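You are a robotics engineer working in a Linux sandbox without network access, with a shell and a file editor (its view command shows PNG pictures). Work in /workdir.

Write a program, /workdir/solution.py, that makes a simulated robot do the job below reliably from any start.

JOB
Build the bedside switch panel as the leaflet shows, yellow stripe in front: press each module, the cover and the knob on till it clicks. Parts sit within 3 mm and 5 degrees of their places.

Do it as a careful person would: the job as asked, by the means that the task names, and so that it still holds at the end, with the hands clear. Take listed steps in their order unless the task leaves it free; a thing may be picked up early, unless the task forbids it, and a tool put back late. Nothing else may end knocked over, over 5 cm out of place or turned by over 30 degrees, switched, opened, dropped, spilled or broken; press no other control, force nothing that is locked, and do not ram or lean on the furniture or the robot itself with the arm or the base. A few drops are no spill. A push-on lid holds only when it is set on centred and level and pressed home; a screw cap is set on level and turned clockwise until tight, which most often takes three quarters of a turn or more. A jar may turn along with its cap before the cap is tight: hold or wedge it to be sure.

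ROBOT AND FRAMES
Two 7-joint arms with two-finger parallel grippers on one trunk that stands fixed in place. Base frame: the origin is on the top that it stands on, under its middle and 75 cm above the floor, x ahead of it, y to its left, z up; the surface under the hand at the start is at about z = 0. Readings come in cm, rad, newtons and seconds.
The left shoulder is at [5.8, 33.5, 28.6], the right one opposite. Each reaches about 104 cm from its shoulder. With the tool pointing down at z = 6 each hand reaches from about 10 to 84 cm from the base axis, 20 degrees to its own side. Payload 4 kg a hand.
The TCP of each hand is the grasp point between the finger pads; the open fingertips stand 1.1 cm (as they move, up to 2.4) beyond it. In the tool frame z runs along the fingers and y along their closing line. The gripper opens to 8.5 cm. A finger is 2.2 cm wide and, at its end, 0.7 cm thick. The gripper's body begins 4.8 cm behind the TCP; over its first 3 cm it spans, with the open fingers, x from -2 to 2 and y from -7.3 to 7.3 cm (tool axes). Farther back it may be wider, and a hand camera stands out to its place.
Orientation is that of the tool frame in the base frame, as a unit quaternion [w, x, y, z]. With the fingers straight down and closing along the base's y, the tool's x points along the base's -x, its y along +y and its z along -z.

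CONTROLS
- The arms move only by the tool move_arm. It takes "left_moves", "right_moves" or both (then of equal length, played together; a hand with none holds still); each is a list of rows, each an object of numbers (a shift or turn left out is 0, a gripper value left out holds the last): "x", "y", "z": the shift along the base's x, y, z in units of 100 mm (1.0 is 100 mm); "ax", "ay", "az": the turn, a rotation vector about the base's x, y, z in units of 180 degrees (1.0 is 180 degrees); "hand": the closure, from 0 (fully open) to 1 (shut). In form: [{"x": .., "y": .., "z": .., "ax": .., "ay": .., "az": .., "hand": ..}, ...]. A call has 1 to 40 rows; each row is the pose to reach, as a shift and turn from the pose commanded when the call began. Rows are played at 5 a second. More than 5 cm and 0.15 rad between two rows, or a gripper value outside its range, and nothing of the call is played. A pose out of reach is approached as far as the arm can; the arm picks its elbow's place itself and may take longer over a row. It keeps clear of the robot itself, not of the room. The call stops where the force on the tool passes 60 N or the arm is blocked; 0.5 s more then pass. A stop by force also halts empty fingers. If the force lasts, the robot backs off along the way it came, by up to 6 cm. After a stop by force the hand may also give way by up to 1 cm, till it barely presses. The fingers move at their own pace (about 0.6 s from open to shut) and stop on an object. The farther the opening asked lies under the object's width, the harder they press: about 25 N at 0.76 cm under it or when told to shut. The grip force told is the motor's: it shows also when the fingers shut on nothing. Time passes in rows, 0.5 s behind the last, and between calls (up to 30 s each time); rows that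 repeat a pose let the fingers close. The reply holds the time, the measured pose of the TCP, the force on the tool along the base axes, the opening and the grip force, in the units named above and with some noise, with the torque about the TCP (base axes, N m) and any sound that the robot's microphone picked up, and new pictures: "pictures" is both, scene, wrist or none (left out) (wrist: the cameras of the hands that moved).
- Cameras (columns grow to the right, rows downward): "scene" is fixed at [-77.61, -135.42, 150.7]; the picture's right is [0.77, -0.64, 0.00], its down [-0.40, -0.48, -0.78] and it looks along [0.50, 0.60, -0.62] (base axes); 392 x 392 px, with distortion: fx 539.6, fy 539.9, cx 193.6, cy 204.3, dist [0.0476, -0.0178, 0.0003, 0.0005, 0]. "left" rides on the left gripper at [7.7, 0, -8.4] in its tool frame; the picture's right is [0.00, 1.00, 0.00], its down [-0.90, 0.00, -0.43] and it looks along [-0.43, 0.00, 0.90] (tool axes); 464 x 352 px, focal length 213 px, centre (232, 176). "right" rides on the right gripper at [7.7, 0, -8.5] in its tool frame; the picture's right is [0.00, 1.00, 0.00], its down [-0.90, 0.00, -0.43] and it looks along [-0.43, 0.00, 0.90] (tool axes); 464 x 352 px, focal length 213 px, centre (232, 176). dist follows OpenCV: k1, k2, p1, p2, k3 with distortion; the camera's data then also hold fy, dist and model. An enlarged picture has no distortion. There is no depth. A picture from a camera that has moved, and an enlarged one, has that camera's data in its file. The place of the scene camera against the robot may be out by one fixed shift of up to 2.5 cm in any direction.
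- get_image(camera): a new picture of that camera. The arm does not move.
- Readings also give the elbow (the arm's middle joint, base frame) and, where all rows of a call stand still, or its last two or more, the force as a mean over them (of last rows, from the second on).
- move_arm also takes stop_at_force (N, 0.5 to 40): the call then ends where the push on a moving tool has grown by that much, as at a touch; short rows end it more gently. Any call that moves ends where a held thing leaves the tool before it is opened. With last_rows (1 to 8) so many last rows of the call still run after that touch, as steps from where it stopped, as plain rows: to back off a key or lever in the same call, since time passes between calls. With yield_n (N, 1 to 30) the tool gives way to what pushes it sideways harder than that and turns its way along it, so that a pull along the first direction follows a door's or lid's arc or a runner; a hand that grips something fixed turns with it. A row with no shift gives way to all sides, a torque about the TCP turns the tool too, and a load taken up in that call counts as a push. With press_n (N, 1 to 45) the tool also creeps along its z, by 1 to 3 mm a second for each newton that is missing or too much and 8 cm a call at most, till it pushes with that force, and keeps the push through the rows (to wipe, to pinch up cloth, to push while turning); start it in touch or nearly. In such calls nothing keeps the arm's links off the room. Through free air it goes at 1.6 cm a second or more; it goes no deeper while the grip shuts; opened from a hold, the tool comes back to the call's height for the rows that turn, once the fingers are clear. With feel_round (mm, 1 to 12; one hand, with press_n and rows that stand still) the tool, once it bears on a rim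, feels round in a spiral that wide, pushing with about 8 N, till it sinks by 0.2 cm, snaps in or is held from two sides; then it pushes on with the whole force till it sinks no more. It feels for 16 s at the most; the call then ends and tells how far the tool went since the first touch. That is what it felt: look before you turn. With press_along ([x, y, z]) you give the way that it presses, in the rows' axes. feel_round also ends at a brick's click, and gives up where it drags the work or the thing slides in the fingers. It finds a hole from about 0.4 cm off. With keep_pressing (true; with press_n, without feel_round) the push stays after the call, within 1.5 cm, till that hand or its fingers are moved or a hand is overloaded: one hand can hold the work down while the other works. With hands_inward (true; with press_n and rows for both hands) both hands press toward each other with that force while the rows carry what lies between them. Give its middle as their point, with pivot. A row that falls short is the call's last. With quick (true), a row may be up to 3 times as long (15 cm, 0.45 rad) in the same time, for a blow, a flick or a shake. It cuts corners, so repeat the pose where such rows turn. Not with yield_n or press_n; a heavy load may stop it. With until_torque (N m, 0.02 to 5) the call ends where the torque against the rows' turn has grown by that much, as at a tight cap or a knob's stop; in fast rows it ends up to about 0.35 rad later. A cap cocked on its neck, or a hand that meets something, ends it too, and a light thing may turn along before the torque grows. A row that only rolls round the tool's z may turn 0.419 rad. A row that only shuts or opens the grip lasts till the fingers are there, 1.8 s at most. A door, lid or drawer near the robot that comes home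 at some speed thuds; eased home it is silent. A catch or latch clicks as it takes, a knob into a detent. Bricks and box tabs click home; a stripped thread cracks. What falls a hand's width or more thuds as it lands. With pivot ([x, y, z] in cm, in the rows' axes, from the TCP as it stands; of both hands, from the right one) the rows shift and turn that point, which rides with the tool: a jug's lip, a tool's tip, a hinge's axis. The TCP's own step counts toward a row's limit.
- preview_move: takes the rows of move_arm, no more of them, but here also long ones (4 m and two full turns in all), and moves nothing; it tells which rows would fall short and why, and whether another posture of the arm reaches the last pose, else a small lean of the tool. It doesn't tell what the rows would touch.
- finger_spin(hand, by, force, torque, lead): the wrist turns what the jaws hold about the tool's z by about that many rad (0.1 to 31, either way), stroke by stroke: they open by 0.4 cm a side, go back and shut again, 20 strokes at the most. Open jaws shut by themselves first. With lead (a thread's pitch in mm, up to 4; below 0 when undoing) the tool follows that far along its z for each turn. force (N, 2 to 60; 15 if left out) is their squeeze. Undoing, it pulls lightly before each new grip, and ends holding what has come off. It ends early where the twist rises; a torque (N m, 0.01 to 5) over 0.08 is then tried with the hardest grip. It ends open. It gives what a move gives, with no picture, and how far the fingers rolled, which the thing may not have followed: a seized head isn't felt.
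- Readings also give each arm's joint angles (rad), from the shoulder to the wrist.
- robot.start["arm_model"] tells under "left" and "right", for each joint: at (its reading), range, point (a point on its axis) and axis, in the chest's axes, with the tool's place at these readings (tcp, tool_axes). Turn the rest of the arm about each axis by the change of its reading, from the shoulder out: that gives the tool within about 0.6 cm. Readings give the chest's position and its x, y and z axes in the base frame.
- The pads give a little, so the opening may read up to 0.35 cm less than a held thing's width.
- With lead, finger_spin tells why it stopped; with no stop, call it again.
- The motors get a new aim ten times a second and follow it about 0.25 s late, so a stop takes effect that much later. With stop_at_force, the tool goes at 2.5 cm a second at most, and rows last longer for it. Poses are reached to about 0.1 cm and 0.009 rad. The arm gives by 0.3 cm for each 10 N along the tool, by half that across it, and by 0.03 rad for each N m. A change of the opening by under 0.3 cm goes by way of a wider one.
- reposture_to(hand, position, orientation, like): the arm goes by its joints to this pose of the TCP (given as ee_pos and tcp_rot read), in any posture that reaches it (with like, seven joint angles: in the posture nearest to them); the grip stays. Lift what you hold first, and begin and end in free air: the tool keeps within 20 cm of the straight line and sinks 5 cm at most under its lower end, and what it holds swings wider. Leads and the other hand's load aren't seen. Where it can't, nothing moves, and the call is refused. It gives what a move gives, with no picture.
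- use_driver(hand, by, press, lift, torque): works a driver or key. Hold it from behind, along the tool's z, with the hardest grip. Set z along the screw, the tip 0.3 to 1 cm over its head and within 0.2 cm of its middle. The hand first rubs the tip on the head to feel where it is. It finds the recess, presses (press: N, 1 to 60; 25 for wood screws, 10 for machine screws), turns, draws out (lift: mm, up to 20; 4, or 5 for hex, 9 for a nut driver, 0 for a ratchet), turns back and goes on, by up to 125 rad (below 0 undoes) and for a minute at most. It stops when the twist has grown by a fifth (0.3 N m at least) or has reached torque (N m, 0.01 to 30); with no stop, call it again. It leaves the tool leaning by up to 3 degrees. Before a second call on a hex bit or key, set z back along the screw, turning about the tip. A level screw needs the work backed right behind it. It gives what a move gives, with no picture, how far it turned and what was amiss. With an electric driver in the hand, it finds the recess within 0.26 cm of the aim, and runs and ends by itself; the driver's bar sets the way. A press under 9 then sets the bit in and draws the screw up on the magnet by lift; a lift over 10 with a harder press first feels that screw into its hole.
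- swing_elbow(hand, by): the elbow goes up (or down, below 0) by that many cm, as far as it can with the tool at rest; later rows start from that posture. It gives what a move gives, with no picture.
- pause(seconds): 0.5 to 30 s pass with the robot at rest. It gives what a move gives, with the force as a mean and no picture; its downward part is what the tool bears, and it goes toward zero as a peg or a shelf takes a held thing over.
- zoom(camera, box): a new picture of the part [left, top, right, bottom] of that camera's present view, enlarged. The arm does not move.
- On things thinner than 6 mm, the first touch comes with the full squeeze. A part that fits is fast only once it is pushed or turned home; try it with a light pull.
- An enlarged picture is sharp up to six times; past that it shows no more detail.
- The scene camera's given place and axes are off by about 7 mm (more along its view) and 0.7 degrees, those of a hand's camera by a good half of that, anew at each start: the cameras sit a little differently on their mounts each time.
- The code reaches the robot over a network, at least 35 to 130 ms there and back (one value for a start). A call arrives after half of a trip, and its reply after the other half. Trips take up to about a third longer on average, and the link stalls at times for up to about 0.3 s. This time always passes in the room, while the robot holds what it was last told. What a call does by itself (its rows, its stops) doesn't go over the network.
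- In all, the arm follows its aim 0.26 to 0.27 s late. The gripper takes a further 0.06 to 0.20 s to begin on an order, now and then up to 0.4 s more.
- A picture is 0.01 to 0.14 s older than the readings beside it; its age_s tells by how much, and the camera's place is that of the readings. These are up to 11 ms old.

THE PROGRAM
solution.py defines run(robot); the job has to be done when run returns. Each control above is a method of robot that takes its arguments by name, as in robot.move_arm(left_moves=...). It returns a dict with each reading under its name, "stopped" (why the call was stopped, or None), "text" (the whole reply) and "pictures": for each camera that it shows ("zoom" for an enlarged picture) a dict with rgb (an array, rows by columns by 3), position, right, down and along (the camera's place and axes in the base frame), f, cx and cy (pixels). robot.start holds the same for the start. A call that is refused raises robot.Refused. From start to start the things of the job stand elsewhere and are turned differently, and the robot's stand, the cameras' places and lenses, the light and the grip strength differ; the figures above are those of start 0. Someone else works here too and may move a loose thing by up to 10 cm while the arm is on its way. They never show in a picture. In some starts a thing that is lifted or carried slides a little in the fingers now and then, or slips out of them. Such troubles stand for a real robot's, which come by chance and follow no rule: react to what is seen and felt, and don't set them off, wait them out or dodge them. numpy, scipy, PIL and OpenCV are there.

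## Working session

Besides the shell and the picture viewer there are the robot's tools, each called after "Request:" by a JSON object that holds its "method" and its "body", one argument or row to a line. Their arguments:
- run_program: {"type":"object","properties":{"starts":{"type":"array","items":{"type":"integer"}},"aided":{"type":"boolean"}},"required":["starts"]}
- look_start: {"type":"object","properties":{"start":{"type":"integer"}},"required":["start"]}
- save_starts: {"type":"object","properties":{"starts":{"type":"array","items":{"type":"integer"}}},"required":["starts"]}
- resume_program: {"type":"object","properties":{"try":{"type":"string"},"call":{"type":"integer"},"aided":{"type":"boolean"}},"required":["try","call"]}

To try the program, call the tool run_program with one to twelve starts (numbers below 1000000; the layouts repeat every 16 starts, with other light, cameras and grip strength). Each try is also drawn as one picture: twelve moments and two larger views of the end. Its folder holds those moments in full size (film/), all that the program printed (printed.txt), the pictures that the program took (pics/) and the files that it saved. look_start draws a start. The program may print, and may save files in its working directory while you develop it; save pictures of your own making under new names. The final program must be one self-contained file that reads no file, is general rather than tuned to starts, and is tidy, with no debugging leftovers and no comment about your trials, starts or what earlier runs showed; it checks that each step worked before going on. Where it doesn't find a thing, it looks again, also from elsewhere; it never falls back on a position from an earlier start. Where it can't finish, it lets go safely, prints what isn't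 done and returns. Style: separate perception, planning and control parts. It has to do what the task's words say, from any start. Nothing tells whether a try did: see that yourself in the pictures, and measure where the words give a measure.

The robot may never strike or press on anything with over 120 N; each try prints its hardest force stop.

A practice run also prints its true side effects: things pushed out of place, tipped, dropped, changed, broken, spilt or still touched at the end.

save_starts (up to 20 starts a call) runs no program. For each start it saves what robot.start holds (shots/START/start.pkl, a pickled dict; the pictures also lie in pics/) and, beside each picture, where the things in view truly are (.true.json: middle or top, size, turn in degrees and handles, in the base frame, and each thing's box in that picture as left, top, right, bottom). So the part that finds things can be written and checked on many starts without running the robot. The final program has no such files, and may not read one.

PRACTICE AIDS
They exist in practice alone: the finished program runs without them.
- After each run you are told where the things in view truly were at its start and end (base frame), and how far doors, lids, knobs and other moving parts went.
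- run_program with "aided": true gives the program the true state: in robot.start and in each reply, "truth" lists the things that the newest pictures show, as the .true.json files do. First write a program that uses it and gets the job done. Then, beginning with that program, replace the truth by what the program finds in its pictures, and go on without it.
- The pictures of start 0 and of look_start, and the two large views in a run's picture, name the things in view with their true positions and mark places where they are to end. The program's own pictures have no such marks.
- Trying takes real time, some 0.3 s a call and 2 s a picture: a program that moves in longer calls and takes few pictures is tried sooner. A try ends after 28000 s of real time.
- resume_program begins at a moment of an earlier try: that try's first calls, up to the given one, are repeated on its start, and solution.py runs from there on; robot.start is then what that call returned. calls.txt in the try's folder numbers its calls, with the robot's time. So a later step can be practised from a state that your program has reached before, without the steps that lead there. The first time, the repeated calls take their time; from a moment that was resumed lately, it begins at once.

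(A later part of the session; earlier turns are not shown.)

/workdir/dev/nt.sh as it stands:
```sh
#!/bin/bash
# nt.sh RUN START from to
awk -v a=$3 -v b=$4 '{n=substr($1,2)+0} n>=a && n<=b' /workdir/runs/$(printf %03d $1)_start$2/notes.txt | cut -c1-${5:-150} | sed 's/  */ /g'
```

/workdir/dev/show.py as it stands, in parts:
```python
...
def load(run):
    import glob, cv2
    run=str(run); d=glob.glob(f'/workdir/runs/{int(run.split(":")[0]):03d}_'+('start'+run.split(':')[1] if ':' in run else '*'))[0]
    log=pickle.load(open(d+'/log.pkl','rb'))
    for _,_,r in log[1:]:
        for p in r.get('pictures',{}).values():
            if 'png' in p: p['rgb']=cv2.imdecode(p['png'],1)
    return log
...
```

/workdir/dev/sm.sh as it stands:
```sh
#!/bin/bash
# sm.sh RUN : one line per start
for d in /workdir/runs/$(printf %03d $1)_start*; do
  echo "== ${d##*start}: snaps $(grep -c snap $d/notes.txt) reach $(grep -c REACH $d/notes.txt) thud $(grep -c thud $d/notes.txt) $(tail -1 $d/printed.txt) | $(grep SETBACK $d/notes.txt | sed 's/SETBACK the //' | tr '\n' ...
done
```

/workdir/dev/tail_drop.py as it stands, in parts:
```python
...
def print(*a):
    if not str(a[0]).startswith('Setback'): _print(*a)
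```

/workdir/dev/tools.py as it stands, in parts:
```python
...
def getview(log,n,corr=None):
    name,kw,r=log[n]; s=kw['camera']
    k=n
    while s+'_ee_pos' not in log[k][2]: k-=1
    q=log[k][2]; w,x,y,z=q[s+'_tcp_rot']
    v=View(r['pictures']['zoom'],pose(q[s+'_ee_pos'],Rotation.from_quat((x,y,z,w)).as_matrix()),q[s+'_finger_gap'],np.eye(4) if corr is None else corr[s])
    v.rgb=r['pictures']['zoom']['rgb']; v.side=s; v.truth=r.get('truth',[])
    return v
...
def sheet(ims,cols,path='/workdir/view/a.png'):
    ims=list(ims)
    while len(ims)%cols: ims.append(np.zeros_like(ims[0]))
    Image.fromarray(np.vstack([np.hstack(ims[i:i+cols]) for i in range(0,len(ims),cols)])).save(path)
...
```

Request:
{"method": "run_program", "body": {
  "starts": [1012,3008,3009,3010,3011,3012,3013,3014,3015,3016,3017,3018]
}}

```text
start 1012: the program ran to its end; ended at 466 s after 225 calls; force stops 0; side effects: none; picture: runs/021_start1012/film.png
truly, at the start (base frame, cm): switch frame middle [20.7, -5.8, 1.8], turned -91.0 degrees; fan module middle [17.0, 17.0, 3.0], turned -90.0 degrees; light module middle [25.1, 15.7, 2.6], turned 12.0 degrees; light module middle [17.0, 27.0, 2.6], turned -90.0 degrees; privacy module middle [26.0, 27.0, 2.6], turned -90.0 degrees; charger module middle [24.5, 22.0, 2.5], turned 137.0 degrees; three pin module middle [17.5, -26.8, 2.5], turned -88.0 degrees; fan knob middle [17.9, -36.8, 1.6], turned -88.0 degrees; cover plate middle [26.7, -31.5, 2.1], turned -88.0 degrees; switch panel leaflet middle [44.1, -32.0, 13.3], turned -89.0 degrees; kettle switch middle [42.8, 13.4, 19.7], turned to 0.0 degrees (shut 0.0, open 14.0); kettle lid middle [43.4, 23.6, 19.2], turned to -0.0 degrees (shut 0.0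, open 80.0); spare socket switch middle [59.1, -50.3, 6.4], turned to 0.0 degrees (shut 0.0, open 14.0); kettle middle [43.2, 20.8, 10.8], turned -93.0 degrees; cover board middle [22.2, -31.7, 0.8], turned -88.0 degrees; kettle cord middle [54.2, 10.6, 0.4]
truly, at the end (base frame, cm): switch frame middle [20.7, -5.8, 1.8], turned -91.0 degrees; fan module middle [20.8, 0.9, 3.5], turned -91.0 degrees; light module middle [20.8, -2.4, 3.1], turned -91.0 degrees; light module middle [20.7, -4.7, 3.1], turned -91.0 degrees; privacy module middle [20.7, -6.9, 3.1], turned -91.0 degrees; charger module middle [20.6, -9.2, 3.0], turned 89.0 degrees; three pin module middle [20.6, -12.6, 3.0], turned -91.0 degrees; fan knob middle [20.8, 0.9, 5.4], turned -90.0 degrees; cover plate middle [20.7, -5.8, 4.0], turned -91.0 degrees; hair dryer middle [41.0, 67.4, 41.8], turned -89.0 degrees; kettle lid middle [43.4, 23.6, 19.2], turned to -0.0 degrees (shut 0.0, open 80.0); coiled cord middle [37.3, 69.1, 26.4]; kettle switch middle [42.8, 13.4, 19.7], turned to 0.0 degrees (shut 0.0, open 14.0); lid middle [48.5, -67.0, 21.0], turned -80.0 degrees; switch panel leaflet middle [44.1, -32.0, 13.3], turned -89.0 degrees; glass middle [35.5, 39.4, 5.0], turned -70.0 degrees
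truly, parts that move: kettle switch turns from 0 (shut) to 14 (open) degrees: 0 at the start, 0 to 0 on the way, 0 at the end; kettle lid turns from 0 (shut) to 80 (open) degrees: -0 at the start, -0 to -0 on the way, -0 at the end; spare socket switch turns from 0 (shut) to 14 (open) degrees: 0 at the start, 0 to 0 on the way, 0 at the end; middle desk drawer slides from 0 (shut) to 350 (open) mm: 0 at the start, 0 to 0 on the way, 0 at the end; left desk drawer slides from 0 (shut) to 350 (open) mm: 0 at the start, 0 to 0 on the way, 0 at the end
Setback: the light module does not go in.
Setback: the knob does not go in.
The panel is built.
calls 226 pictures 66 cpu 40

start 3008: the program ran to its end; ended at 403 s after 198 calls; force stops 0; side effects: none; picture: runs/021_start3008/film.png
truly, at the start (base frame, cm): switch frame middle [24.6, -0.2, 1.8], turned -91.0 degrees; fan module middle [22.0, 22.0, 3.0], turned -90.0 degrees; light module middle [31.0, 19.0, 2.6], turned -90.0 degrees; light module middle [22.0, 32.0, 2.6], turned -90.0 degrees; privacy module middle [29.3, 31.0, 2.6], turned -52.0 degrees; charger module middle [29.5, 24.6, 2.5], turned 158.0 degrees; three pin module middle [22.0, -22.0, 2.5], turned -90.0 degrees; fan knob middle [22.0, -32.0, 1.6], turned -90.0 degrees; cover plate middle [31.0, -27.0, 2.1], turned -90.0 degrees; kettle switch middle [47.8, 18.4, 19.7], turned to 0.0 degrees (shut 0.0, open 14.0); kettle lid middle [48.4, 28.6, 19.2], turned to -0.0 degrees (shut 0.0, open 80.0); kettle middle [48.2, 25.8, 10.8], turned -93.0 degrees; switch panel leaflet middle [51.2, -27.7, 13.3], turned -90.0 degrees; kettle base middle [48.4, 28.5, 1.2], turned -93.0 degrees; kettle cord middle [59.2,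 15.6, 0.4]; module board middle [26.5, 25.5, 0.4], turned -90.0 degrees
truly, at the end (base frame, cm): switch frame middle [24.6, -0.2, 1.8], turned -91.0 degrees; fan module middle [24.7, 6.5, 3.5], turned -91.0 degrees; light module middle [24.6, 3.1, 3.1], turned -90.0 degrees; light module middle [24.6, 0.9, 3.1], turned -91.0 degrees; privacy module middle [24.6, -1.4, 3.1], turned -91.0 degrees; charger module middle [24.5, -3.6, 3.0], turned 89.0 degrees; three pin module middle [24.4, -7.0, 3.0], turned -91.0 degrees; fan knob middle [24.7, 6.5, 5.4], turned -92.0 degrees; cover plate middle [24.6, -0.2, 4.0], turned -91.0 degrees; kettle lid middle [48.4, 28.6, 19.2], turned to -0.0 degrees (shut 0.0, open 80.0); spray trigger middle [44.8, 57.4, 16.7], turned to -0.0 degrees (shut 0.0, open 20.0); hair dryer middle [46.0, 72.4, 41.8], turned -89.0 degrees; kettle switch middle [47.8, 18.4, 19.7], turned to 0.0 degrees (shut 0.0, open 14.0); lid middle [53.5, -62.0, 21.0], turned -80.0 degrees; coiled cord middle [42.4, 74.1, 26.4]; switch panel leaflet middle [51.2, -27.7, 13.3], turned -90.0 degrees
truly, parts that move: kettle switch turns from 0 (shut) to 14 (open) degrees: 0 at the start, 0 to 0 on the way, 0 at the end; kettle lid turns from 0 (shut) to 80 (open) degrees: -0 at the start, -0 to -0 on the way, -0 at the end; spray trigger turns from 0 (shut) to 20 (open) degrees: -0 at the start, -0 to -0 on the way, -0 at the end; middle desk drawer slides from 0 (shut) to 350 (open) mm: 0 at the start, 0 to 0 on the way, 0 at the end
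The panel is built.
calls 199 pictures 60 cpu 39

start 3009: the program ran to its end; ended at 869 s after 357 calls; force stops 0; side effects: none; picture: runs/021_start3009/film.png
truly, at the start (base frame, cm): switch frame middle [19.2, 8.8, 1.8], turned -85.0 degrees; fan module middle [18.1, 32.9, 3.0], turned -166.0 degrees; light module middle [26.0, 29.0, 2.6], turned -90.0 degrees; light module middle [17.0, 42.0, 2.6], turned -90.0 degrees; privacy module middle [26.0, 42.0, 2.6], turned -90.0 degrees; charger module middle [26.0, 35.5, 2.5], turned -90.0 degrees; three pin module middle [17.0, -12.0, 2.5], turned -90.0 degrees; fan knob middle [17.0, -22.0, 1.6], turned -90.0 degrees; cover plate middle [26.0, -17.0, 2.1], turned -90.0 degrees; kettle lid middle [43.4, 38.6, 19.2], turned to -0.0 degrees (shut 0.0, open 80.0); kettle switch middle [42.8, 28.4, 19.7], turned to 0.0 degrees (shut 0.0, open 14.0); kettle middle [43.2, 35.8, 10.8], turned -93.0 degrees; kettle base middle [43.4, 38.5, 1.2], turned -93.0 degrees; glass middle [35.5, 54.4, 5.0], turned -70.0 degrees; kettle plug middle [62.9, 50.9, 7.0], turned -90.0 degrees; switch panel leaflet middle [44.3, -17.4, 13.3], turned -92.0 degrees
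truly, at the end (base frame, cm): switch frame middle [19.2, 8.8, 1.8], turned -85.0 degrees; fan module middle [18.6, 15.5, 3.5], turned -85.0 degrees; light module middle [18.9, 12.2, 3.1], turned -84.0 degrees; light module middle [19.1, 9.9, 3.1], turned -85.0 degrees; privacy module middle [19.3, 7.7, 3.2], turned -84.0 degrees; charger module middle [19.5, 5.4, 3.0], turned 96.0 degrees; three pin module middle [19.8, 2.1, 3.0], turned -85.0 degrees; fan knob middle [18.6, 15.5, 5.4], turned -84.0 degrees; cover plate middle [19.2, 8.8, 4.0], turned -85.0 degrees; kettle lid middle [43.4, 38.6, 19.2], turned to -0.0 degrees (shut 0.0, open 80.0); lid middle [48.5, -52.0, 21.0], turned -80.0 degrees; kettle switch middle [42.8, 28.4, 19.7], turned to 0.0 degrees (shut 0.0, open 14.0); lid middle [48.0, -63.0, 21.0], turned -110.0 degrees; kettle middle [43.2, 35.8, 10.8], turned -93.0 degrees; still water bottle middle [48.5, -52.0, 10.7], turned -80.0 degrees; switch panel leaflet middle [44.3, -17.4, 13.3], turned -92.0 degrees
truly, parts that move: kettle lid turns from 0 (shut) to 80 (open) degrees: -0 at the start, -0 to -0 on the way, -0 at the end; kettle switch turns from 0 (shut) to 14 (open) degrees: 0 at the start, 0 to 0 on the way, 0 at the end; middle desk drawer slides from 0 (shut) to 350 (open) mm: 0 at the start, 0 to 0 on the way, 0 at the end
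Setback: the fan module slipped out of the fingers.
Setback: the fingers met something at the three pin module.
Setback: the cover slipped out of the fingers.
The panel is built.
calls 358 pictures 104 cpu 158

start 3010: the program ran to its end; ended at 434 s after 207 calls; force stops 0; side effects: none; picture: runs/021_start3010/film.png
truly, at the start (base frame, cm): switch frame middle [24.7, -0.3, 1.8], turned -93.0 degrees; fan module middle [22.0, 22.0, 3.0], turned -90.0 degrees; light module middle [31.0, 19.0, 2.6], turned -90.0 degrees; light module middle [22.4, 31.0, 2.6], turned -147.0 degrees; privacy module middle [31.0, 32.0, 2.6], turned -90.0 degrees; charger module middle [31.8, 25.4, 2.5], turned 149.0 degrees; three pin module middle [22.0, -22.0, 2.5], turned -90.0 degrees; fan knob middle [22.0, -32.0, 1.6], turned -90.0 degrees; cover plate middle [31.0, -27.0, 2.1], turned -90.0 degrees; kettle switch middle [47.8, 18.4, 19.7], turned to 0.0 degrees (shut 0.0, open 14.0); kettle lid middle [48.4, 28.6, 19.2], turned to -0.0 degrees (shut 0.0, open 80.0); kettle middle [48.2, 25.8, 10.8], turned -93.0 degrees; switch panel leaflet middle [51.2, -27.5, 13.3], turned -90.0 degrees; kettle base middle [48.4, 28.5, 1.2], turned -93.0 degrees; kettle cord middle [59.2, 15.6, 0.4]; module board middle [26.5, 25.5, 0.4], turned -90.0 degrees
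truly, at the end (base frame, cm): switch frame middle [24.7, -0.3, 1.8], turned -93.0 degrees; fan module middle [25.0, 6.5, 3.5], turned -93.0 degrees; light module middle [24.8, 3.1, 3.1], turned -93.0 degrees; light module middle [24.8, 0.8, 3.1], turned -92.0 degrees; privacy module middle [24.6, -1.4, 3.2], turned -93.0 degrees; charger module middle [24.6, -3.7, 3.0], turned 87.0 degrees; three pin module middle [24.4, -7.0, 3.0], turned -93.0 degrees; fan knob middle [25.0, 6.5, 5.4], turned -93.0 degrees; cover plate middle [24.7, -0.3, 4.0], turned -93.0 degrees; kettle lid middle [48.4, 28.6, 19.2], turned to -0.0 degrees (shut 0.0, open 80.0); kettle switch middle [47.8, 18.4, 19.7], turned to 0.0 degrees (shut 0.0, open 14.0); lid middle [53.5, -62.0, 21.0], turned -80.0 degrees; switch panel leaflet middle [51.2, -27.5, 13.3], turned -90.0 degrees; kettle middle [48.2, 25.8, 10.8], turned -93.0 degrees; glass middle [40.5, 44.4, 5.0], turned -70.0 degrees; mug middle [26.0, -44.5, 4.3], turned -125.0 degrees
truly, parts that move: kettle switch turns from 0 (shut) to 14 (open) degrees: 0 at the start, 0 to 0 on the way, 0 at the end; kettle lid turns from 0 (shut) to 80 (open) degrees: -0 at the start, -0 to -0 on the way, -0 at the end; middle desk drawer slides from 0 (shut) to 350 (open) mm: 0 at the start, 0 to 0 on the way, 0 at the end; left desk drawer slides from 0 (shut) to 350 (open) mm: 0 at the start, 0 to 0 on the way, 0 at the end
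The panel is built.
calls 208 pictures 60 cpu 38

start 3011: the program ran to its end; ended at 533 s after 254 calls; force stops 0; side effects: none; picture: runs/021_start3011/film.png
truly, at the start (base frame, cm): switch frame middle [23.7, 5.6, 1.8], turned -164.0 degrees; fan module middle [22.0, 32.0, 3.0], turned -90.0 degrees; light module middle [31.0, 29.0, 2.6], turned -90.0 degrees; light module middle [22.0, 42.0, 2.6], turned -90.0 degrees; privacy module middle [29.5, 41.2, 2.6], turned -63.0 degrees; charger module middle [31.0, 35.5, 2.5], turned -90.0 degrees; three pin module middle [22.0, -12.0, 2.5], turned -90.0 degrees; fan knob middle [22.0, -22.0, 1.6], turned -90.0 degrees; cover plate middle [31.0, -17.0, 2.1], turned -90.0 degrees; kettle switch middle [47.8, 28.4, 19.7], turned to 0.0 degrees (shut 0.0, open 14.0); kettle lid middle [48.4, 38.6, 19.2], turned to -0.0 degrees (shut 0.0, open 80.0); switch panel leaflet middle [51.2, -17.5, 13.3], turned -90.0 degrees; kettle middle [48.2, 35.8, 10.8], turned -93.0 degrees; cover board middle [26.5, -17.0, 0.8], turned -90.0 degrees; module board middle [26.5, 35.5, 0.4], turned -90.0 degrees; kettle base middle [48.4, 38.5, 1.2], turned -93.0 degrees
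truly, at the end (base frame, cm): switch frame middle [23.6, 10.1, 1.8], turned -90.0 degrees; fan module middle [23.6, 16.9, 3.5], turned -90.0 degrees; light module middle [23.6, 13.5, 3.1], turned -90.0 degrees; light module middle [23.6, 11.3, 3.1], turned -91.0 degrees; privacy module middle [23.6, 9.0, 3.1], turned -90.0 degrees; charger module middle [23.6, 6.8, 3.0], turned -90.0 degrees; three pin module middle [23.6, 3.4, 3.0], turned -90.0 degrees; fan knob middle [23.6, 16.9, 5.4], turned -79.0 degrees; cover plate middle [23.6, 10.1, 4.0], turned -90.0 degrees; kettle lid middle [48.4, 38.6, 19.2], turned to -0.0 degrees (shut 0.0, open 80.0); kettle switch middle [47.8, 28.4, 19.7], turned to 0.0 degrees (shut 0.0, open 14.0); lid middle [53.5, -52.0, 21.0], turned -80.0 degrees; lid middle [53.0, -63.0, 21.0], turned -110.0 degrees; kettle middle [48.2, 35.8, 10.8], turned -93.0 degrees; still water bottle middle [53.5, -52.0, 10.7], turned -80.0 degrees; mug middle [30.0, -48.5, 4.3], turned -140.0 degrees
truly, parts that move: kettle switch turns from 0 (shut) to 14 (open) degrees: 0 at the start, 0 to 0 on the way, 0 at the end; kettle lid turns from 0 (shut) to 80 (open) degrees: -0 at the start, -0 to -0 on the way, -0 at the end; middle desk drawer slides from 0 (shut) to 350 (open) mm: 0 at the start, 0 to 0 on the way, 0 at the end; left desk drawer slides from 0 (shut) to 350 (open) mm: 0 at the start, 0 to 0 on the way, 0 at the end
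Setback: the light module does not go in.
Setback: the knob slipped out of the fingers.
Setback: the knob is no longer where it was.
The panel is built.
calls 255 pictures 81 cpu 46

start 3012: the program ran to its end; ended at 482 s after 219 calls; force stops 0; side effects: none; picture: runs/021_start3012/film.png
truly, at the start (base frame, cm): switch frame middle [20.7, -5.8, 1.8], turned -91.0 degrees; fan module middle [17.0, 17.0, 3.0], turned -90.0 degrees; light module middle [25.1, 15.7, 2.6], turned 12.0 degrees; light module middle [17.0, 27.0, 2.6], turned -90.0 degrees; privacy module middle [26.0, 27.0, 2.6], turned -90.0 degrees; charger module middle [24.5, 22.0, 2.5], turned 137.0 degrees; three pin module middle [17.5, -26.8, 2.5], turned -88.0 degrees; fan knob middle [17.9, -36.8, 1.6], turned -88.0 degrees; cover plate middle [26.7, -31.5, 2.1], turned -88.0 degrees; kettle switch middle [42.8, 13.4, 19.7], turned to 0.0 degrees (shut 0.0, open 14.0); kettle lid middle [43.4, 23.6, 19.2], turned to -0.0 degrees (shut 0.0, open 80.0); kettle middle [43.2, 20.8, 10.8], turned -93.0 degrees; switch panel leaflet middle [44.1, -32.0, 13.3], turned -89.0 degrees; kettle cord middle [54.2, 10.6, 0.4]; kettle base middle [43.4, 23.5, 1.2], turned -93.0 degrees; cover board middle [22.2, -31.7, 0.8], turned -88.0 degrees
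truly, at the end (base frame, cm): switch frame middle [20.7, -5.8, 1.8], turned -91.0 degrees; fan module middle [20.9, 0.9, 3.5], turned -91.0 degrees; light module middle [20.8, -2.4, 3.1], turned -91.0 degrees; light module middle [20.8, -4.7, 3.2], turned -91.0 degrees; privacy module middle [20.8, -6.9, 3.1], turned -92.0 degrees; charger module middle [20.7, -9.2, 3.0], turned 88.0 degrees; three pin module middle [20.6, -12.6, 3.0], turned -91.0 degrees; fan knob middle [20.9, 0.9, 5.4], turned -90.0 degrees; cover plate middle [20.7, -5.8, 4.0], turned -91.0 degrees; hair dryer middle [41.0, 67.4, 41.8], turned -89.0 degrees; kettle lid middle [43.4, 23.6, 19.2], turned to -0.0 degrees (shut 0.0, open 80.0); spray trigger middle [46.9, 54.8, 16.7], turned to -0.0 degrees (shut 0.0, open 20.0); coiled cord middle [37.3, 69.1, 26.4]; lid middle [48.5, -67.0, 21.0], turned -80.0 degrees; kettle switch middle [42.8, 13.4, 19.7], turned to 0.0 degrees (shut 0.0, open 14.0); switch panel leaflet middle [44.1, -32.0, 13.3], turned -89.0 degrees
truly, parts that move: kettle switch turns from 0 (shut) to 14 (open) degrees: 0 at the start, 0 to 0 on the way, 0 at the end; kettle lid turns from 0 (shut) to 80 (open) degrees: -0 at the start, -0 to -0 on the way, -0 at the end; spray trigger turns from 0 (shut) to 20 (open) degrees: -0 at the start, -0 to -0 on the way, -0 at the end; spare socket switch turns from 0 (shut) to 14 (open) degrees: 0 at the start, 0 to 0 on the way, 0 at the end; middle desk drawer slides from 0 (shut) to 350 (open) mm: 0 at the start, 0 to 0 on the way, 0 at the end; left desk drawer slides from 0 (shut) to 350 (open) mm: 0 at the start, 0 to 0 on the way, 0 at the end
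Setback: the fan module is no longer where it was.
The panel is built.
calls 220 pictures 62 cpu 45

start 3013: the program ran to its end; ended at 514 s after 246 calls; force stops 0; side effects: none; picture: runs/021_start3013/film.png
truly, at the start (base frame, cm): switch frame middle [23.9, -5.5, 1.8], turned 180.0 degrees; fan module middle [17.0, 17.0, 3.0], turned -90.0 degrees; light module middle [25.8, 15.9, 2.6], turned -90.0 degrees; light module middle [17.0, 27.0, 2.6], turned -90.0 degrees; privacy module middle [26.0, 27.0, 2.6], turned -90.0 degrees; charger module middle [24.7, 21.0, 2.5], turned -45.0 degrees; three pin module middle [17.6, -26.4, 2.5], turned -88.0 degrees; fan knob middle [17.9, -36.4, 1.6], turned -88.0 degrees; cover plate middle [26.8, -31.2, 2.1], turned -88.0 degrees; kettle switch middle [42.8, 13.4, 19.7], turned to 0.0 degrees (shut 0.0, open 14.0); kettle lid middle [43.4, 23.6, 19.2], turned to -0.0 degrees (shut 0.0, open 80.0); switch panel leaflet middle [46.2, -32.5, 13.3], turned -90.0 degrees; kettle middle [43.2, 20.8, 10.8], turned -93.0 degrees; kettle cord middle [54.2, 10.6, 0.4]; kettle base middle [43.4, 23.5, 1.2], turned -93.0 degrees; kettle plug middle [62.9, 35.9, 7.0], turned -90.0 degrees
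truly, at the end (base frame, cm): switch frame middle [22.0, -4.3, 1.8], turned -90.0 degrees; fan module middle [22.0, 2.4, 3.5], turned -90.0 degrees; light module middle [22.1, -1.0, 3.1], turned -89.0 degrees; light module middle [22.1, -3.2, 3.1], turned -89.0 degrees; privacy module middle [22.1, -5.5, 3.1], turned -90.0 degrees; charger module middle [22.1, -7.7, 3.0], turned -90.0 degrees; three pin module middle [22.1, -11.1, 3.0], turned -90.0 degrees; fan knob middle [22.0, 2.4, 5.4], turned -88.0 degrees; cover plate middle [22.0, -4.3, 4.0], turned -90.0 degrees; kettle lid middle [43.4, 23.6, 19.2], turned to -0.0 degrees (shut 0.0, open 80.0); kettle switch middle [42.8, 13.4, 19.7], turned to 0.0 degrees (shut 0.0, open 14.0); lid middle [48.5, -67.0, 21.0], turned -80.0 degrees; switch panel leaflet middle [46.2, -32.5, 13.3], turned -90.0 degrees; glass middle [35.5, 39.4, 5.0], turned -70.0 degrees; kettle middle [43.2, 20.8, 10.8], turned -93.0 degrees; kettle plug middle [62.9, 35.9, 7.0], turned -90.0 degrees
truly, parts that move: kettle switch turns from 0 (shut) to 14 (open) degrees: 0 at the start, 0 to 0 on the way, 0 at the end; kettle lid turns from 0 (shut) to 80 (open) degrees: -0 at the start, -0 to -0 on the way, -0 at the end; kettle socket switch turns from 0 (shut) to 14 (open) degrees: 14 at the start, 14 to 14 on the way, 14 at the end; middle desk drawer slides from 0 (shut) to 350 (open) mm: 0 at the start, 0 to 0 on the way, 0 at the end
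Setback: the light module does not go in.
Setback: the privacy module does not go in.
The panel is built.
calls 247 pictures 69 cpu 42

start 3014: the program ran to its end; ended at 480 s after 228 calls; force stops 0; side effects: none; picture: runs/021_start3014/film.png
truly, at the start (base frame, cm): switch frame middle [21.0, 0.0, 1.8], turned -90.0 degrees; fan module middle [17.0, 22.0, 3.0], turned -90.0 degrees; light module middle [26.0, 19.0, 2.6], turned -90.0 degrees; light module middle [17.0, 32.0, 2.6], turned -90.0 degrees; privacy module middle [26.0, 32.0, 2.6], turned -90.0 degrees; charger module middle [26.0, 25.5, 2.5], turned -90.0 degrees; fan knob middle [17.0, -32.0, 1.6], turned -90.0 degrees; cover plate middle [26.0, -27.0, 2.1], turned -90.0 degrees; kettle switch middle [42.8, 18.4, 19.7], turned to 0.0 degrees (shut 0.0, open 14.0); kettle lid middle [43.4, 28.6, 19.2], turned to -0.0 degrees (shut 0.0, open 80.0); kettle middle [43.2, 25.8, 10.8], turned -93.0 degrees; switch panel leaflet middle [46.2, -27.5, 13.3], turned -90.0 degrees; kettle base middle [43.3, 28.5, 1.2], turned -93.0 degrees; kettle cord middle [54.2, 15.6, 0.4]; module board middle [21.5, 25.5, 0.4], turned -90.0 degrees; glass middle [35.5, 44.4, 5.0], turned -70.0 degrees
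truly, at the end (base frame, cm): switch frame middle [21.0, 0.0, 1.8], turned -90.0 degrees; fan module middle [21.0, 6.8, 3.5], turned -90.0 degrees; light module middle [21.0, 3.4, 3.1], turned -89.0 degrees; light module middle [21.0, 1.1, 3.2], turned -89.0 degrees; privacy module middle [21.0, -1.1, 3.1], turned -90.0 degrees; charger module middle [21.0, -3.4, 3.0], turned -90.0 degrees; three pin module middle [21.0, -6.7, 3.0], turned -90.0 degrees; fan knob middle [21.0, 6.8, 5.4], turned -91.0 degrees; cover plate middle [21.0, 0.0, 4.0], turned -90.0 degrees; kettle lid middle [43.4, 28.6, 19.2], turned to -0.0 degrees (shut 0.0, open 80.0); kettle switch middle [42.8, 18.4, 19.7], turned to 0.0 degrees (shut 0.0, open 14.0); lid middle [48.5, -62.0, 21.0], turned -80.0 degrees; hair dryer middle [41.0, 72.4, 41.8], turned -89.0 degrees; spray trigger middle [43.7, 58.9, 16.7], turned to -0.0 degrees (shut 0.0, open 20.0); switch panel leaflet middle [46.2, -27.5, 13.3], turned -90.0 degrees; coiled cord middle [37.3, 74.1, 26.4]
truly, parts that move: kettle switch turns from 0 (shut) to 14 (open) degrees: 0 at the start, 0 to 0 on the way, 0 at the end; kettle lid turns from 0 (shut) to 80 (open) degrees: -0 at the start, -0 to -0 on the way, -0 at the end; spray trigger turns from 0 (shut) to 20 (open) degrees: -0 at the start, -0 to -0 on the way, -0 at the end; spare socket switch turns from 0 (shut) to 14 (open) degrees: 0 at the start, 0 to 0 on the way, 0 at the end; middle desk drawer slides from 0 (shut) to 350 (open) mm: 0 at the start, 0 to 0 on the way, 0 at the end; left desk drawer slides from 0 (shut) to 350 (open) mm: 0 at the start, 0 to 0 on the way, 0 at the end
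Setback: the privacy module is no longer where it was.
Setback: the knob does not go in.
The panel is built.
calls 229 pictures 65 cpu 45

start 3015: the program ran to its end; ended at 515 s after 235 calls; force stops 0; side effects: none; picture: runs/021_start3015/film.png
truly, at the start (base frame, cm): switch frame middle [24.5, -10.7, 1.8], turned -91.0 degrees; fan module middle [23.1, 14.0, 3.0], turned -80.0 degrees; light module middle [31.0, 9.0, 2.6], turned -90.0 degrees; light module middle [21.2, 21.4, 2.6], turned -178.0 degrees; privacy module middle [30.0, 22.5, 2.6], turned -49.0 degrees; charger module middle [29.7, 14.9, 2.5], turned -62.0 degrees; three pin module middle [22.0, -32.0, 2.5], turned -90.0 degrees; fan knob middle [22.0, -42.0, 1.6], turned -90.0 degrees; cover plate middle [31.0, -37.0, 2.1], turned -90.0 degrees; kettle switch middle [47.8, 8.4, 19.7], turned to 0.0 degrees (shut 0.0, open 14.0); switch panel leaflet middle [48.0, -36.9, 13.3], turned -88.0 degrees; kettle lid middle [48.4, 18.6, 19.2], turned to -0.0 degrees (shut 0.0, open 80.0); kettle middle [48.2, 15.8, 10.8], turned -93.0 degrees; kettle cord middle [59.2, 5.6, 0.4]; still water bottle middle [53.5, -72.0, 10.7], turned -80.0 degrees; sugar pot middle [42.5, -64.5, 2.1], turned -90.0 degrees
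truly, at the end (base frame, cm): switch frame middle [24.5, -10.7, 1.8], turned -91.0 degrees; fan module middle [24.7, -3.9, 3.5], turned -91.0 degrees; light module middle [24.6, -7.3, 3.1], turned -92.0 degrees; light module middle [24.6, -9.6, 3.1], turned -91.0 degrees; privacy module middle [24.5, -11.8, 3.1], turned -91.0 degrees; charger module middle [24.4, -14.1, 3.0], turned -92.0 degrees; three pin module middle [24.4, -17.4, 3.0], turned -92.0 degrees; fan knob middle [24.7, -3.9, 5.4], turned -92.0 degrees; cover plate middle [24.5, -10.7, 4.0], turned -91.0 degrees; coiled cord middle [42.3, 64.1, 26.4]; spray trigger middle [49.1, 49.4, 16.7], turned to -0.0 degrees (shut 0.0, open 20.0); kettle lid middle [48.4, 18.6, 19.2], turned to -0.0 degrees (shut 0.0, open 80.0); switch panel leaflet middle [48.0, -36.9, 13.3], turned -88.0 degrees; spray bottle middle [46.9, 49.0, 10.3], turned -168.0 degrees; kettle switch middle [47.8, 8.4, 19.7], turned to 0.0 degrees (shut 0.0, open 14.0); glass middle [40.5, 34.4, 5.0], turned -70.0 degrees
truly, parts that move: kettle switch turns from 0 (shut) to 14 (open) degrees: 0 at the start, 0 to 0 on the way, 0 at the end; kettle lid turns from 0 (shut) to 80 (open) degrees: -0 at the start, -0 to -0 on the way, -0 at the end; spray trigger turns from 0 (shut) to 20 (open) degrees: -0 at the start, -0 to -0 on the way, -0 at the end; middle desk drawer slides from 0 (shut) to 350 (open) mm: 0 at the start, 0 to 0 on the way, 0 at the end; left desk drawer slides from 0 (shut) to 350 (open) mm: 0 at the start, 0 to 0 on the way, 0 at the end
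Setback: the three pin module is no longer where it was.
Setback: the knob does not go in.
The panel is built.
calls 236 pictures 65 cpu 45

start 3016: the program ran to its end; ended at 584 s after 269 calls; force stops 0; side effects: none; picture: runs/021_start3016/film.png
truly, at the start (base frame, cm): switch frame middle [21.6, -1.9, 1.8], turned -172.0 degrees; fan module middle [23.3, 28.7, 3.0], turned -163.0 degrees; light module middle [31.0, 24.0, 2.6], turned -90.0 degrees; light module middle [21.6, 35.6, 2.6], turned 22.0 degrees; privacy module middle [29.3, 37.8, 2.6], turned -157.0 degrees; charger module middle [29.8, 29.2, 2.5], turned 34.0 degrees; three pin module middle [22.0, -17.0, 2.5], turned -90.0 degrees; fan knob middle [22.0, -27.0, 1.6], turned -90.0 degrees; cover plate middle [31.0, -22.0, 2.1], turned -90.0 degrees; kettle switch middle [47.8, 23.4, 19.7], turned to 0.0 degrees (shut 0.0, open 14.0); kettle lid middle [48.4, 33.6, 19.2], turned to -0.0 degrees (shut 0.0, open 80.0); kettle middle [48.2, 30.8, 10.8], turned -93.0 degrees; switch panel leaflet middle [51.2, -22.5, 13.3], turned -90.0 degrees; kettle base middle [48.4, 33.5, 1.2], turned -93.0 degrees; module board middle [26.5, 30.5, 0.4], turned -90.0 degrees; kettle cord middle [59.2, 20.6, 0.4]
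truly, at the end (base frame, cm): switch frame middle [21.6, 5.1, 1.8], turned -90.0 degrees; fan module middle [21.6, 11.8, 3.5], turned -90.0 degrees; light module middle [21.6, 8.5, 3.1], turned -89.0 degrees; light module middle [21.6, 6.2, 3.1], turned -90.0 degrees; privacy module middle [21.6, 4.0, 3.1], turned -90.0 degrees; charger module middle [21.6, 1.7, 3.0], turned 90.0 degrees; three pin module middle [21.6, -1.7, 3.0], turned -90.0 degrees; fan knob middle [21.6, 11.8, 5.4], turned 180.0 degrees; cover plate middle [21.6, 5.1, 4.0], turned -90.0 degrees; kettle lid middle [48.4, 33.6, 19.2], turned to -0.0 degrees (shut 0.0, open 80.0); kettle switch middle [47.8, 23.4, 19.7], turned to 0.0 degrees (shut 0.0, open 14.0); lid middle [53.5, -57.0, 21.0], turned -80.0 degrees; lid middle [53.0, -68.0, 21.0], turned -110.0 degrees; kettle middle [48.2, 30.8, 10.8], turned -93.0 degrees; switch panel leaflet middle [51.2, -22.5, 13.3], turned -90.0 degrees; still water bottle middle [53.5, -57.0, 10.7], turned -80.0 degrees
truly, parts that move: kettle switch turns from 0 (shut) to 14 (open) degrees: 0 at the start, 0 to 0 on the way, 0 at the end; kettle lid turns from 0 (shut) to 80 (open) degrees: -0 at the start, -0 to -0 on the way, -0 at the end; middle desk drawer slides from 0 (shut) to 350 (open) mm: 0 at the start, 0 to 0 on the way, 0 at the end
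Setback: the privacy module is no longer where it was.
Setback: the knob is not seen in the fingers.
Setback: the knob is not seen in the fingers.
Setback: the knob does not go in.
The panel is built.
calls 270 pictures 81 cpu 54

start 3017: the program ran to its end; ended at 1066 s after 458 calls; force stops 0; side effects: none; picture: runs/021_start3017/film.png
truly, at the start (base frame, cm): switch frame middle [27.0, 4.0, 1.8], turned 10.0 degrees; fan module middle [23.3, 25.9, 3.0], turned -176.0 degrees; light module middle [31.0, 24.0, 2.6], turned -90.0 degrees; light module middle [22.0, 37.0, 2.6], turned -90.0 degrees; privacy module middle [31.0, 37.0, 2.6], turned -90.0 degrees; charger module middle [31.0, 30.5, 2.5], turned -90.0 degrees; three pin module middle [22.0, -17.0, 2.5], turned -90.0 degrees; fan knob middle [22.0, -27.0, 1.6], turned -90.0 degrees; cover plate middle [31.0, -22.0, 2.1], turned -90.0 degrees; kettle switch middle [47.8, 23.4, 19.7], turned to 0.0 degrees (shut 0.0, open 14.0); kettle lid middle [48.4, 33.6, 19.2], turned to -0.0 degrees (shut 0.0, open 80.0); switch panel leaflet middle [51.2, -22.5, 13.3], turned -90.0 degrees; kettle middle [48.2, 30.8, 10.8], turned -93.0 degrees; kettle base middle [48.4, 33.5, 1.2], turned -93.0 degrees; cover board middle [26.5, -22.0, 0.8], turned -90.0 degrees; module board middle [26.5, 30.5, 0.4], turned -90.0 degrees
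truly, at the end (base frame, cm): switch frame middle [21.6, 5.0, 1.8], turned -89.0 degrees; fan module middle [21.5, 11.8, 3.5], turned -89.0 degrees; light module middle [21.5, 8.4, 3.1], turned -89.0 degrees; light module middle [21.5, 6.1, 3.1], turned -90.0 degrees; privacy module middle [21.6, 3.9, 3.1], turned -90.0 degrees; charger module middle [21.6, 1.6, 3.0], turned -89.0 degrees; three pin module middle [21.6, -1.7, 3.0], turned -89.0 degrees; fan knob middle [21.5, 11.8, 5.4], turned -89.0 degrees; cover plate middle [21.6, 5.0, 4.0], turned -89.0 degrees; kettle lid middle [48.4, 33.6, 19.2], turned to -0.0 degrees (shut 0.0, open 80.0); kettle switch middle [47.8, 23.4, 19.7], turned to 0.0 degrees (shut 0.0, open 14.0); lid middle [53.5, -57.0, 21.0], turned -80.0 degrees; spray trigger middle [51.6, 63.2, 16.7], turned to -0.0 degrees (shut 0.0, open 20.0); hair dryer middle [46.0, 77.4, 41.8], turned -89.0 degrees; kettle middle [48.2, 30.8, 10.8], turned -93.0 degrees; lid middle [53.0, -68.0, 21.0], turned -110.0 degrees
truly, parts that move: kettle switch turns from 0 (shut) to 14 (open) degrees: 0 at the start, 0 to 0 on the way, 0 at the end; kettle lid turns from 0 (shut) to 80 (open) degrees: -0 at the start, -0 to -0 on the way, -0 at the end; spray trigger turns from 0 (shut) to 20 (open) degrees: -0 at the start, -0 to -0 on the way, -0 at the end; middle desk drawer slides from 0 (shut) to 350 (open) mm: 0 at the start, 0 to 0 on the way, 0 at the end; left desk drawer slides from 0 (shut) to 350 (open) mm: 0 at the start, 0 to 0 on the way, 0 at the end
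Setback: the fingers met something at the frame.
Setback: the frame has moved.
Setback: the charger module does not go in.
Setback: the cover slipped out of the fingers.
Setback: the cover does not go in.
Setback: the cover has not clicked.
Setback: the cover has not clicked.
Setback: the cover has not clicked.
Setback: the cover has not clicked.
Setback: the cover has not clicked.
Setback: the cover has not clicked.
Setback: the cover has not clicked.
Setback: the cover has not clicked.
Setback: the cover has not clicked.
Setback: the cover has not clicked.
The panel is built.
calls 459 pictures 159 cpu 232

start 3018: the program ran to its end; ended at 479 s after 229 calls; force stops 0; side effects: none; picture: runs/021_start3018/film.png
truly, at the start (base frame, cm): switch frame middle [12.6, 1.0, 1.8], turned -87.0 degrees; fan module middle [22.0, 22.0, 3.0], turned -90.0 degrees; light module middle [31.0, 19.0, 2.6], turned -90.0 degrees; light module middle [20.8, 30.4, 2.6], turned 163.0 degrees; privacy module middle [31.0, 32.0, 2.6], turned -90.0 degrees; charger module middle [30.3, 26.9, 2.5], turned 121.0 degrees; three pin module middle [22.0, -22.0, 2.5], turned -90.0 degrees; fan knob middle [22.0, -32.0, 1.6], turned -90.0 degrees; cover plate middle [31.0, -27.0, 2.1], turned -90.0 degrees; kettle switch middle [47.8, 18.4, 19.7], turned to 0.0 degrees (shut 0.0, open 14.0); kettle lid middle [48.4, 28.6, 19.2], turned to -0.0 degrees (shut 0.0, open 80.0); kettle middle [48.2, 25.8, 10.8], turned -93.0 degrees; switch panel leaflet middle [49.8, -27.3, 13.3], turned -91.0 degrees; kettle base middle [48.3, 28.5, 1.2], turned -93.0 degrees; kettle cord middle [59.2, 15.6, 0.4]; module board middle [26.5, 25.5, 0.4], turned -90.0 degrees
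truly, at the end (base frame, cm): switch frame middle [22.0, 0.5, 1.8], turned -90.0 degrees; fan module middle [22.0, 7.3, 3.5], turned -90.0 degrees; light module middle [22.0, 3.9, 3.1], turned -89.0 degrees; light module middle [22.0, 1.7, 3.1], turned -90.0 degrees; privacy module middle [22.0, -0.6, 3.1], turned -91.0 degrees; charger module middle [21.9, -2.8, 3.0], turned 89.0 degrees; three pin module middle [21.9, -6.2, 3.0], turned -90.0 degrees; fan knob middle [22.0, 7.3, 5.4], turned -91.0 degrees; cover plate middle [22.0, 0.5, 4.0], turned -90.0 degrees; kettle lid middle [48.4, 28.6, 19.2], turned to -0.0 degrees (shut 0.0, open 80.0); spray trigger middle [49.2, 56.8, 16.7], turned to -0.0 degrees (shut 0.0, open 20.0); kettle switch middle [47.8, 18.4, 19.7], turned to 0.0 degrees (shut 0.0, open 14.0); lid middle [53.5, -62.0, 21.0], turned -80.0 degrees; switch panel leaflet middle [49.8, -27.3, 13.3], turned -91.0 degrees; kettle middle [48.2, 25.8, 10.8], turned -93.0 degrees; glass middle [40.5, 44.4, 5.0], turned -70.0 degrees
truly, parts that move: kettle switch turns from 0 (shut) to 14 (open) degrees: 0 at the start, 0 to 0 on the way, 0 at the end; kettle lid turns from 0 (shut) to 80 (open) degrees: -0 at the start, -0 to -0 on the way, -0 at the end; spray trigger turns from 0 (shut) to 20 (open) degrees: -0 at the start, -0 to -0 on the way, -0 at the end; middle desk drawer slides from 0 (shut) to 350 (open) mm: 0 at the start, 0 to 0 on the way, 0 at the end; left desk drawer slides from 0 (shut) to 350 (open) mm: 0 at the start, 0 to 0 on the way, 0 at the end
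Setback: the knob does not go in.
The panel is built.
calls 230 pictures 65 cpu 47
```

```bash
cd /workdir/dev; ./sm.sh 21 | cut -c1-70; n=$(grep -n "pick.*cover" ../runs/021_start3017/notes.txt | head -1 | cut -d: -f1); tail -n +$n ../runs/021_start3017/notes.txt | cut -c1-140 | sed 's/  */ /g' | head -75
```

```text
== 1012: snaps 8 reach 0 thud 0 calls 226 pictures 66 cpu 40 | [95] li
== 3008: snaps 8 reach 0 thud 0 calls 199 pictures 60 cpu 39 | 
== 3009: snaps 8 reach 0 thud 0 calls 358 pictures 104 cpu 158 | [42] 
== 3010: snaps 8 reach 0 thud 0 calls 208 pictures 60 cpu 38 | 
== 3011: snaps 8 reach 0 thud 0 calls 255 pictures 81 cpu 46 | [83] li
== 3012: snaps 8 reach 0 thud 0 calls 220 pictures 62 cpu 45 | [41] fa
== 3013: snaps 8 reach 0 thud 0 calls 247 pictures 69 cpu 42 | [112] l
== 3014: snaps 8 reach 0 thud 0 calls 229 pictures 65 cpu 45 | [108] p
== 3015: snaps 8 reach 0 thud 0 calls 236 pictures 65 cpu 45 | [156] t
== 3016: snaps 8 reach 0 thud 0 calls 270 pictures 81 cpu 54 | [124] p
== 3017: snaps 8 reach 0 thud 0 calls 459 pictures 159 cpu 232 | [41] 
== 3018: snaps 8 reach 0 thud 0 calls 230 pictures 65 cpu 47 | [215] k
[194] pick left cover@[30.99, -22.02, 1.64],-90,0,s0.92 g(w=5.90,c=1.4,lean=0)
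[196] re cover@[31.08, -22.06, 1.65],-90,0,s0.92
[199] re cover@[31.06, -22.08, 1.65],-90,0,s0.92
[201] [21.75, 3.48, 8.38] F=[0.0, -0.1, 0.5] gap=0.0 the held thing left the tool; the commanded 
[201] SETBACK the cover slipped out of the fingers
[208] frame frame@[21.78, 4.88, 0.0],-90,0,s0.72
[208] placed cover@[0.01, -0.02, 0.97],-0,1,s0.43
[208] look_at_place -> 
[208] search cover
[224] inspect cover@[23.33, 4.56, 4.37],88,17,s0.93 -> cover@[23.3, 4.51, 4.36],88,17,s0.84
[224] search -> cover@[23.3, 4.51, 4.36],88,17,s0.84
[224] pick right cover@[23.3, 4.51, 4.36],88,17,s0.84 g(w=5.90,c=1.4,lean=0)
[227] re cover@[23.41, 4.52, 4.38],89,14,s0.84
[230] re cover@[23.4, 4.49, 4.37],89,12,s0.84
[234] look_at_load -> cover@[21.88, 5.3, 6.33],90,1,s0.70 
[234] frame frame@[21.81, 4.87, 0.0],-89,0,s0.78
[238] [21.8, 5.74, 6.57] F=[0.3, -0.1, 0.2] gap=5.93 the force on the tool changed by as much as 
[238] SETBACK the cover does not go in
[241] look_at_load -> cover@[21.89, 5.19, 6.29],91,0,s0.67 
[241] frame frame@[21.81, 4.89, 0.0],-90,0,s0.72
[246] [21.82, 5.66, 6.56] F=[-0.4, -0.3, 1.2] gap=5.93 the force on the tool changed by as much as 
[247] [21.55, 5.56, 6.16] F=[-0.6, -1.6, 1.5] gap=5.86 it sank and bears again, or is held from two 
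[252] placed cover@[0.11, -0.2, 0.75],0,0,s0.66
[252] frame frame@[21.61, 4.89, 0.0],-89,0,s0.75
[252] placed cover@[0.09, -0.01, 0.77],-0,0,s0.62
[252] press cover
[254] [21.59, 4.58, 7.25] F=[-1.1, -0.6, 3.3] gap=4.98 : the force on the tool changed by as much as 
[255] [21.55, 4.74, 7.3] F=[-1.7, -0.7, 4.3] gap=4.89 : the force on the tool changed by as much as 
[256] press -> 
[262] inspect cover@[21.6, 4.8, 4.27],-89,0,s0.62 -> no
[262] SETBACK the cover has not clicked
[269] frame frame@[21.57, 4.91, 0.0],-89,0,s0.77
[269] placed cover@[0.11, -0.02, 0.98],0,1,s0.64
[269] look_at_place -> cover@[21.55, 4.81, 4.48],-88,1,s0.64
[269] press cover
[271] [21.61, 4.7, 7.24] F=[-0.1, -0.6, 3.5] gap=5.11 : the force on the tool changed by as much as 
[272] [21.53, 4.78, 7.3] F=[-0.3, 0.1, 0.2] gap=4.87 : the force on the tool changed by as much as 
[273] [21.49, 4.79, 7.99] F=[1.0, 0.0, 0.5] gap=4.97 the held thing left the tool; the commanded 
[273] press -> 
[279] inspect cover@[21.55, 4.81, 4.48],-88,1,s0.64 -> no
[279] SETBACK the cover has not clicked
[286] frame frame@[21.56, 4.92, 0.0],-89,0,s0.73
[286] placed cover@[0.11, 0.02, 0.94],0,1,s0.65
[286] look_at_place -> cover@[21.58, 4.82, 4.44],-89,1,s0.65
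[286] press cover
[288] [21.58, 4.76, 7.26] F=[-1.2, -2.5, 4.3] gap=4.96 : the force on the tool changed by as much as 
[289] [21.71, 4.72, 7.25] F=[1.7, -1.8, 5.8] gap=4.93 : the force on the tool changed by as much as 
[290] press -> 
[296] inspect cover@[21.58, 4.82, 4.44],-89,1,s0.65 -> no
[296] SETBACK the cover has not clicked
[303] frame frame@[21.56, 4.93, 0.0],-89,0,s0.78
[303] placed cover@[0.11, -0.01, 0.95],0,0,s0.64
[303] look_at_place -> cover@[21.55, 4.82, 4.45],-88,0,s0.64
[303] press cover
[305] [21.55, 4.76, 7.27] F=[0.2, -0.4, 2.8] gap=4.98 : the force on the tool changed by as much as 
[306] [21.56, 4.71, 7.28] F=[-1.5, 0.1, 3.9] gap=4.87 : the force on the tool changed by as much as 
[307] press -> 
[313] inspect cover@[21.55, 4.82, 4.45],-88,0,s0.64 -> no
[313] SETBACK the cover has not clicked
[320] frame frame@[21.56, 4.93, 0.0],-89,0,s0.77
[320] placed cover@[0.09, -0.02, 0.95],0,1,s0.65
[320] look_at_place -> cover@[21.55, 4.84, 4.45],-88,1,s0.65
[320] press cover
[322] [21.58, 4.87, 7.27] F=[-1.2, -1.0, 3.8] gap=4.91 : the force on the tool changed by as much as 
[323] [21.65, 4.85, 7.27] F=[0.2, -2.2, 6.0] gap=4.91 : the force on the tool changed by as much as 
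[324] press -> 
[330] inspect cover@[21.55, 4.84, 4.45],-88,1,s0.65 -> no
[330] SETBACK the cover has not clicked
[338] frame frame@[21.56, 4.93, 0.0],-89,0,s0.78
[338] placed cover@[0.11, -0.04, 0.94],0,1,s0.63
[338] look_at_place -> cover@[21.53, 4.82, 4.44],-89,1,s0.63
[338] press cover
[340] [21.65, 4.92, 7.41] F=[0.6, -0.3, 6.9] gap=3.98 : the force on the tool changed by as much as 
[341] [21.53, 4.87, 7.26] F=[0.2, 0.5, 0.2] gap=5.03 the force on the tool changed by as much as 
[342] press -> 
```

```bash
cd /workdir/dev; export OMP_NUM_THREADS=1; ./nt.sh 21 3017 395 460 130 | head -40; cat > /tmp/v.py <<'EOF'
from offline import *
run='21:3017'; log=show.load(run)
zs=[n for n in range(230,272) if log[n][0]=='zoom']; print(zs)
ns=[n for n in zs if n in (233,234,241,252,265,269)]
sheet([np.clip(getview(log,n).rgb*1.3,0,255).astype(np.uint8) for n in ns],3)
EOF
PYTHONPATH=. python3 /tmp/v.py
```

```text
[400] inspect cover@[21.59, 4.89, 4.42],-88,1,s0.65 -> no
[400] SETBACK the cover has not clicked
[407] frame frame@[21.58, 4.94, 0.0],-89,0,s0.77
[407] placed cover@[0.05, -0.02, 0.93],0,1,s0.71
[407] look_at_place -> cover@[21.56, 4.89, 4.43],-88,1,s0.71
[407] press cover
[409] [21.56, 4.78, 7.26] F=[-0.2, 0.9, 0.8] gap=5.29 : the force on the tool changed by as much as 
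[410] [21.55, 4.76, 7.29] F=[-1.1, -2.6, 5.1] gap=4.73 the force on the tool changed by as much as 
[411] press -> 
[417] inspect cover@[21.56, 4.89, 4.43],-88,1,s0.71 -> cover@[21.47, 4.32, 4.04],-88,3,s0.83
[417] SETBACK the cover has not clicked
[417] pick right cover@[21.47, 4.32, 4.04],-88,3,s0.83 g(w=5.90,c=1.4,lean=0)
[419] re cover@[21.59, 4.33, 4.06],-89,3,s0.83
[422] re cover@[21.59, 4.31, 4.1],-89,4,s0.83
[426] look_at_load -> cover@[21.75, 4.94, 5.62],-88,4,s0.78 
[426] frame frame@[21.63, 4.92, 0.0],-89,0,s0.80
[429] look_at_load -> cover@[21.61, 4.97, 6.33],-89,0,s0.75 
[429] frame frame@[21.63, 4.92, 0.0],-89,0,s0.83
[435] [21.53, 6.56, 5.97] F=[0.0, -0.4, 0.0] gap=5.86 snap the force on the tool changed by as much as 
[439] placed cover@[-0.01, -0.01, 0.0],0,0,s0.89
[439] frame frame@[21.62, 4.93, 0.0],-89,0,s0.85
[439] placed cover@[0.0, -0.0, 0.0],0,0,s0.89
[439] pick left knob@[22.02, -27.07, 0.8],-90,0,s0.92 g(w=2.60,c=1.4,lean=0)
[443] re knob@[22.04, -27.1, 0.85],-90,0,s0.92
[446] re knob@[22.07, -27.09, 0.82],-90,0,s0.92
[450] look_at_load -> knob@[21.65, 11.7, 6.31],-89,0,s0.79 
[450] frame frame@[21.59, 4.94, 0.0],-89,0,s0.87
[453] [21.42, 11.65, 7.36] F=[-0.7, -0.4, -1.5] gap=2.57 snap the force on the tool changed by as much as w 
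[457] placed knob@[-0.0, 0.02, 0.02],0,0,s0.82
[457] frame frame@[21.61, 4.96, 0.0],-89,0,s0.88
[457] placed knob@[0.01, -0.0, 0.01],-0,0,s0.82Traceback (most recent call last):
  File "/tmp/v.py", line 1, in <module>
    from offline import *
  File "/workdir/dev/offline.py", line 1, in <module>
    from tools import *
  File "/workdir/dev/tools.py", line 2, in <module>
    from sol import *
  File "/workdir/dev/sol.py", line 12, in <module>
    import cv2
ModuleNotFoundError: No module named 'cv2'
```

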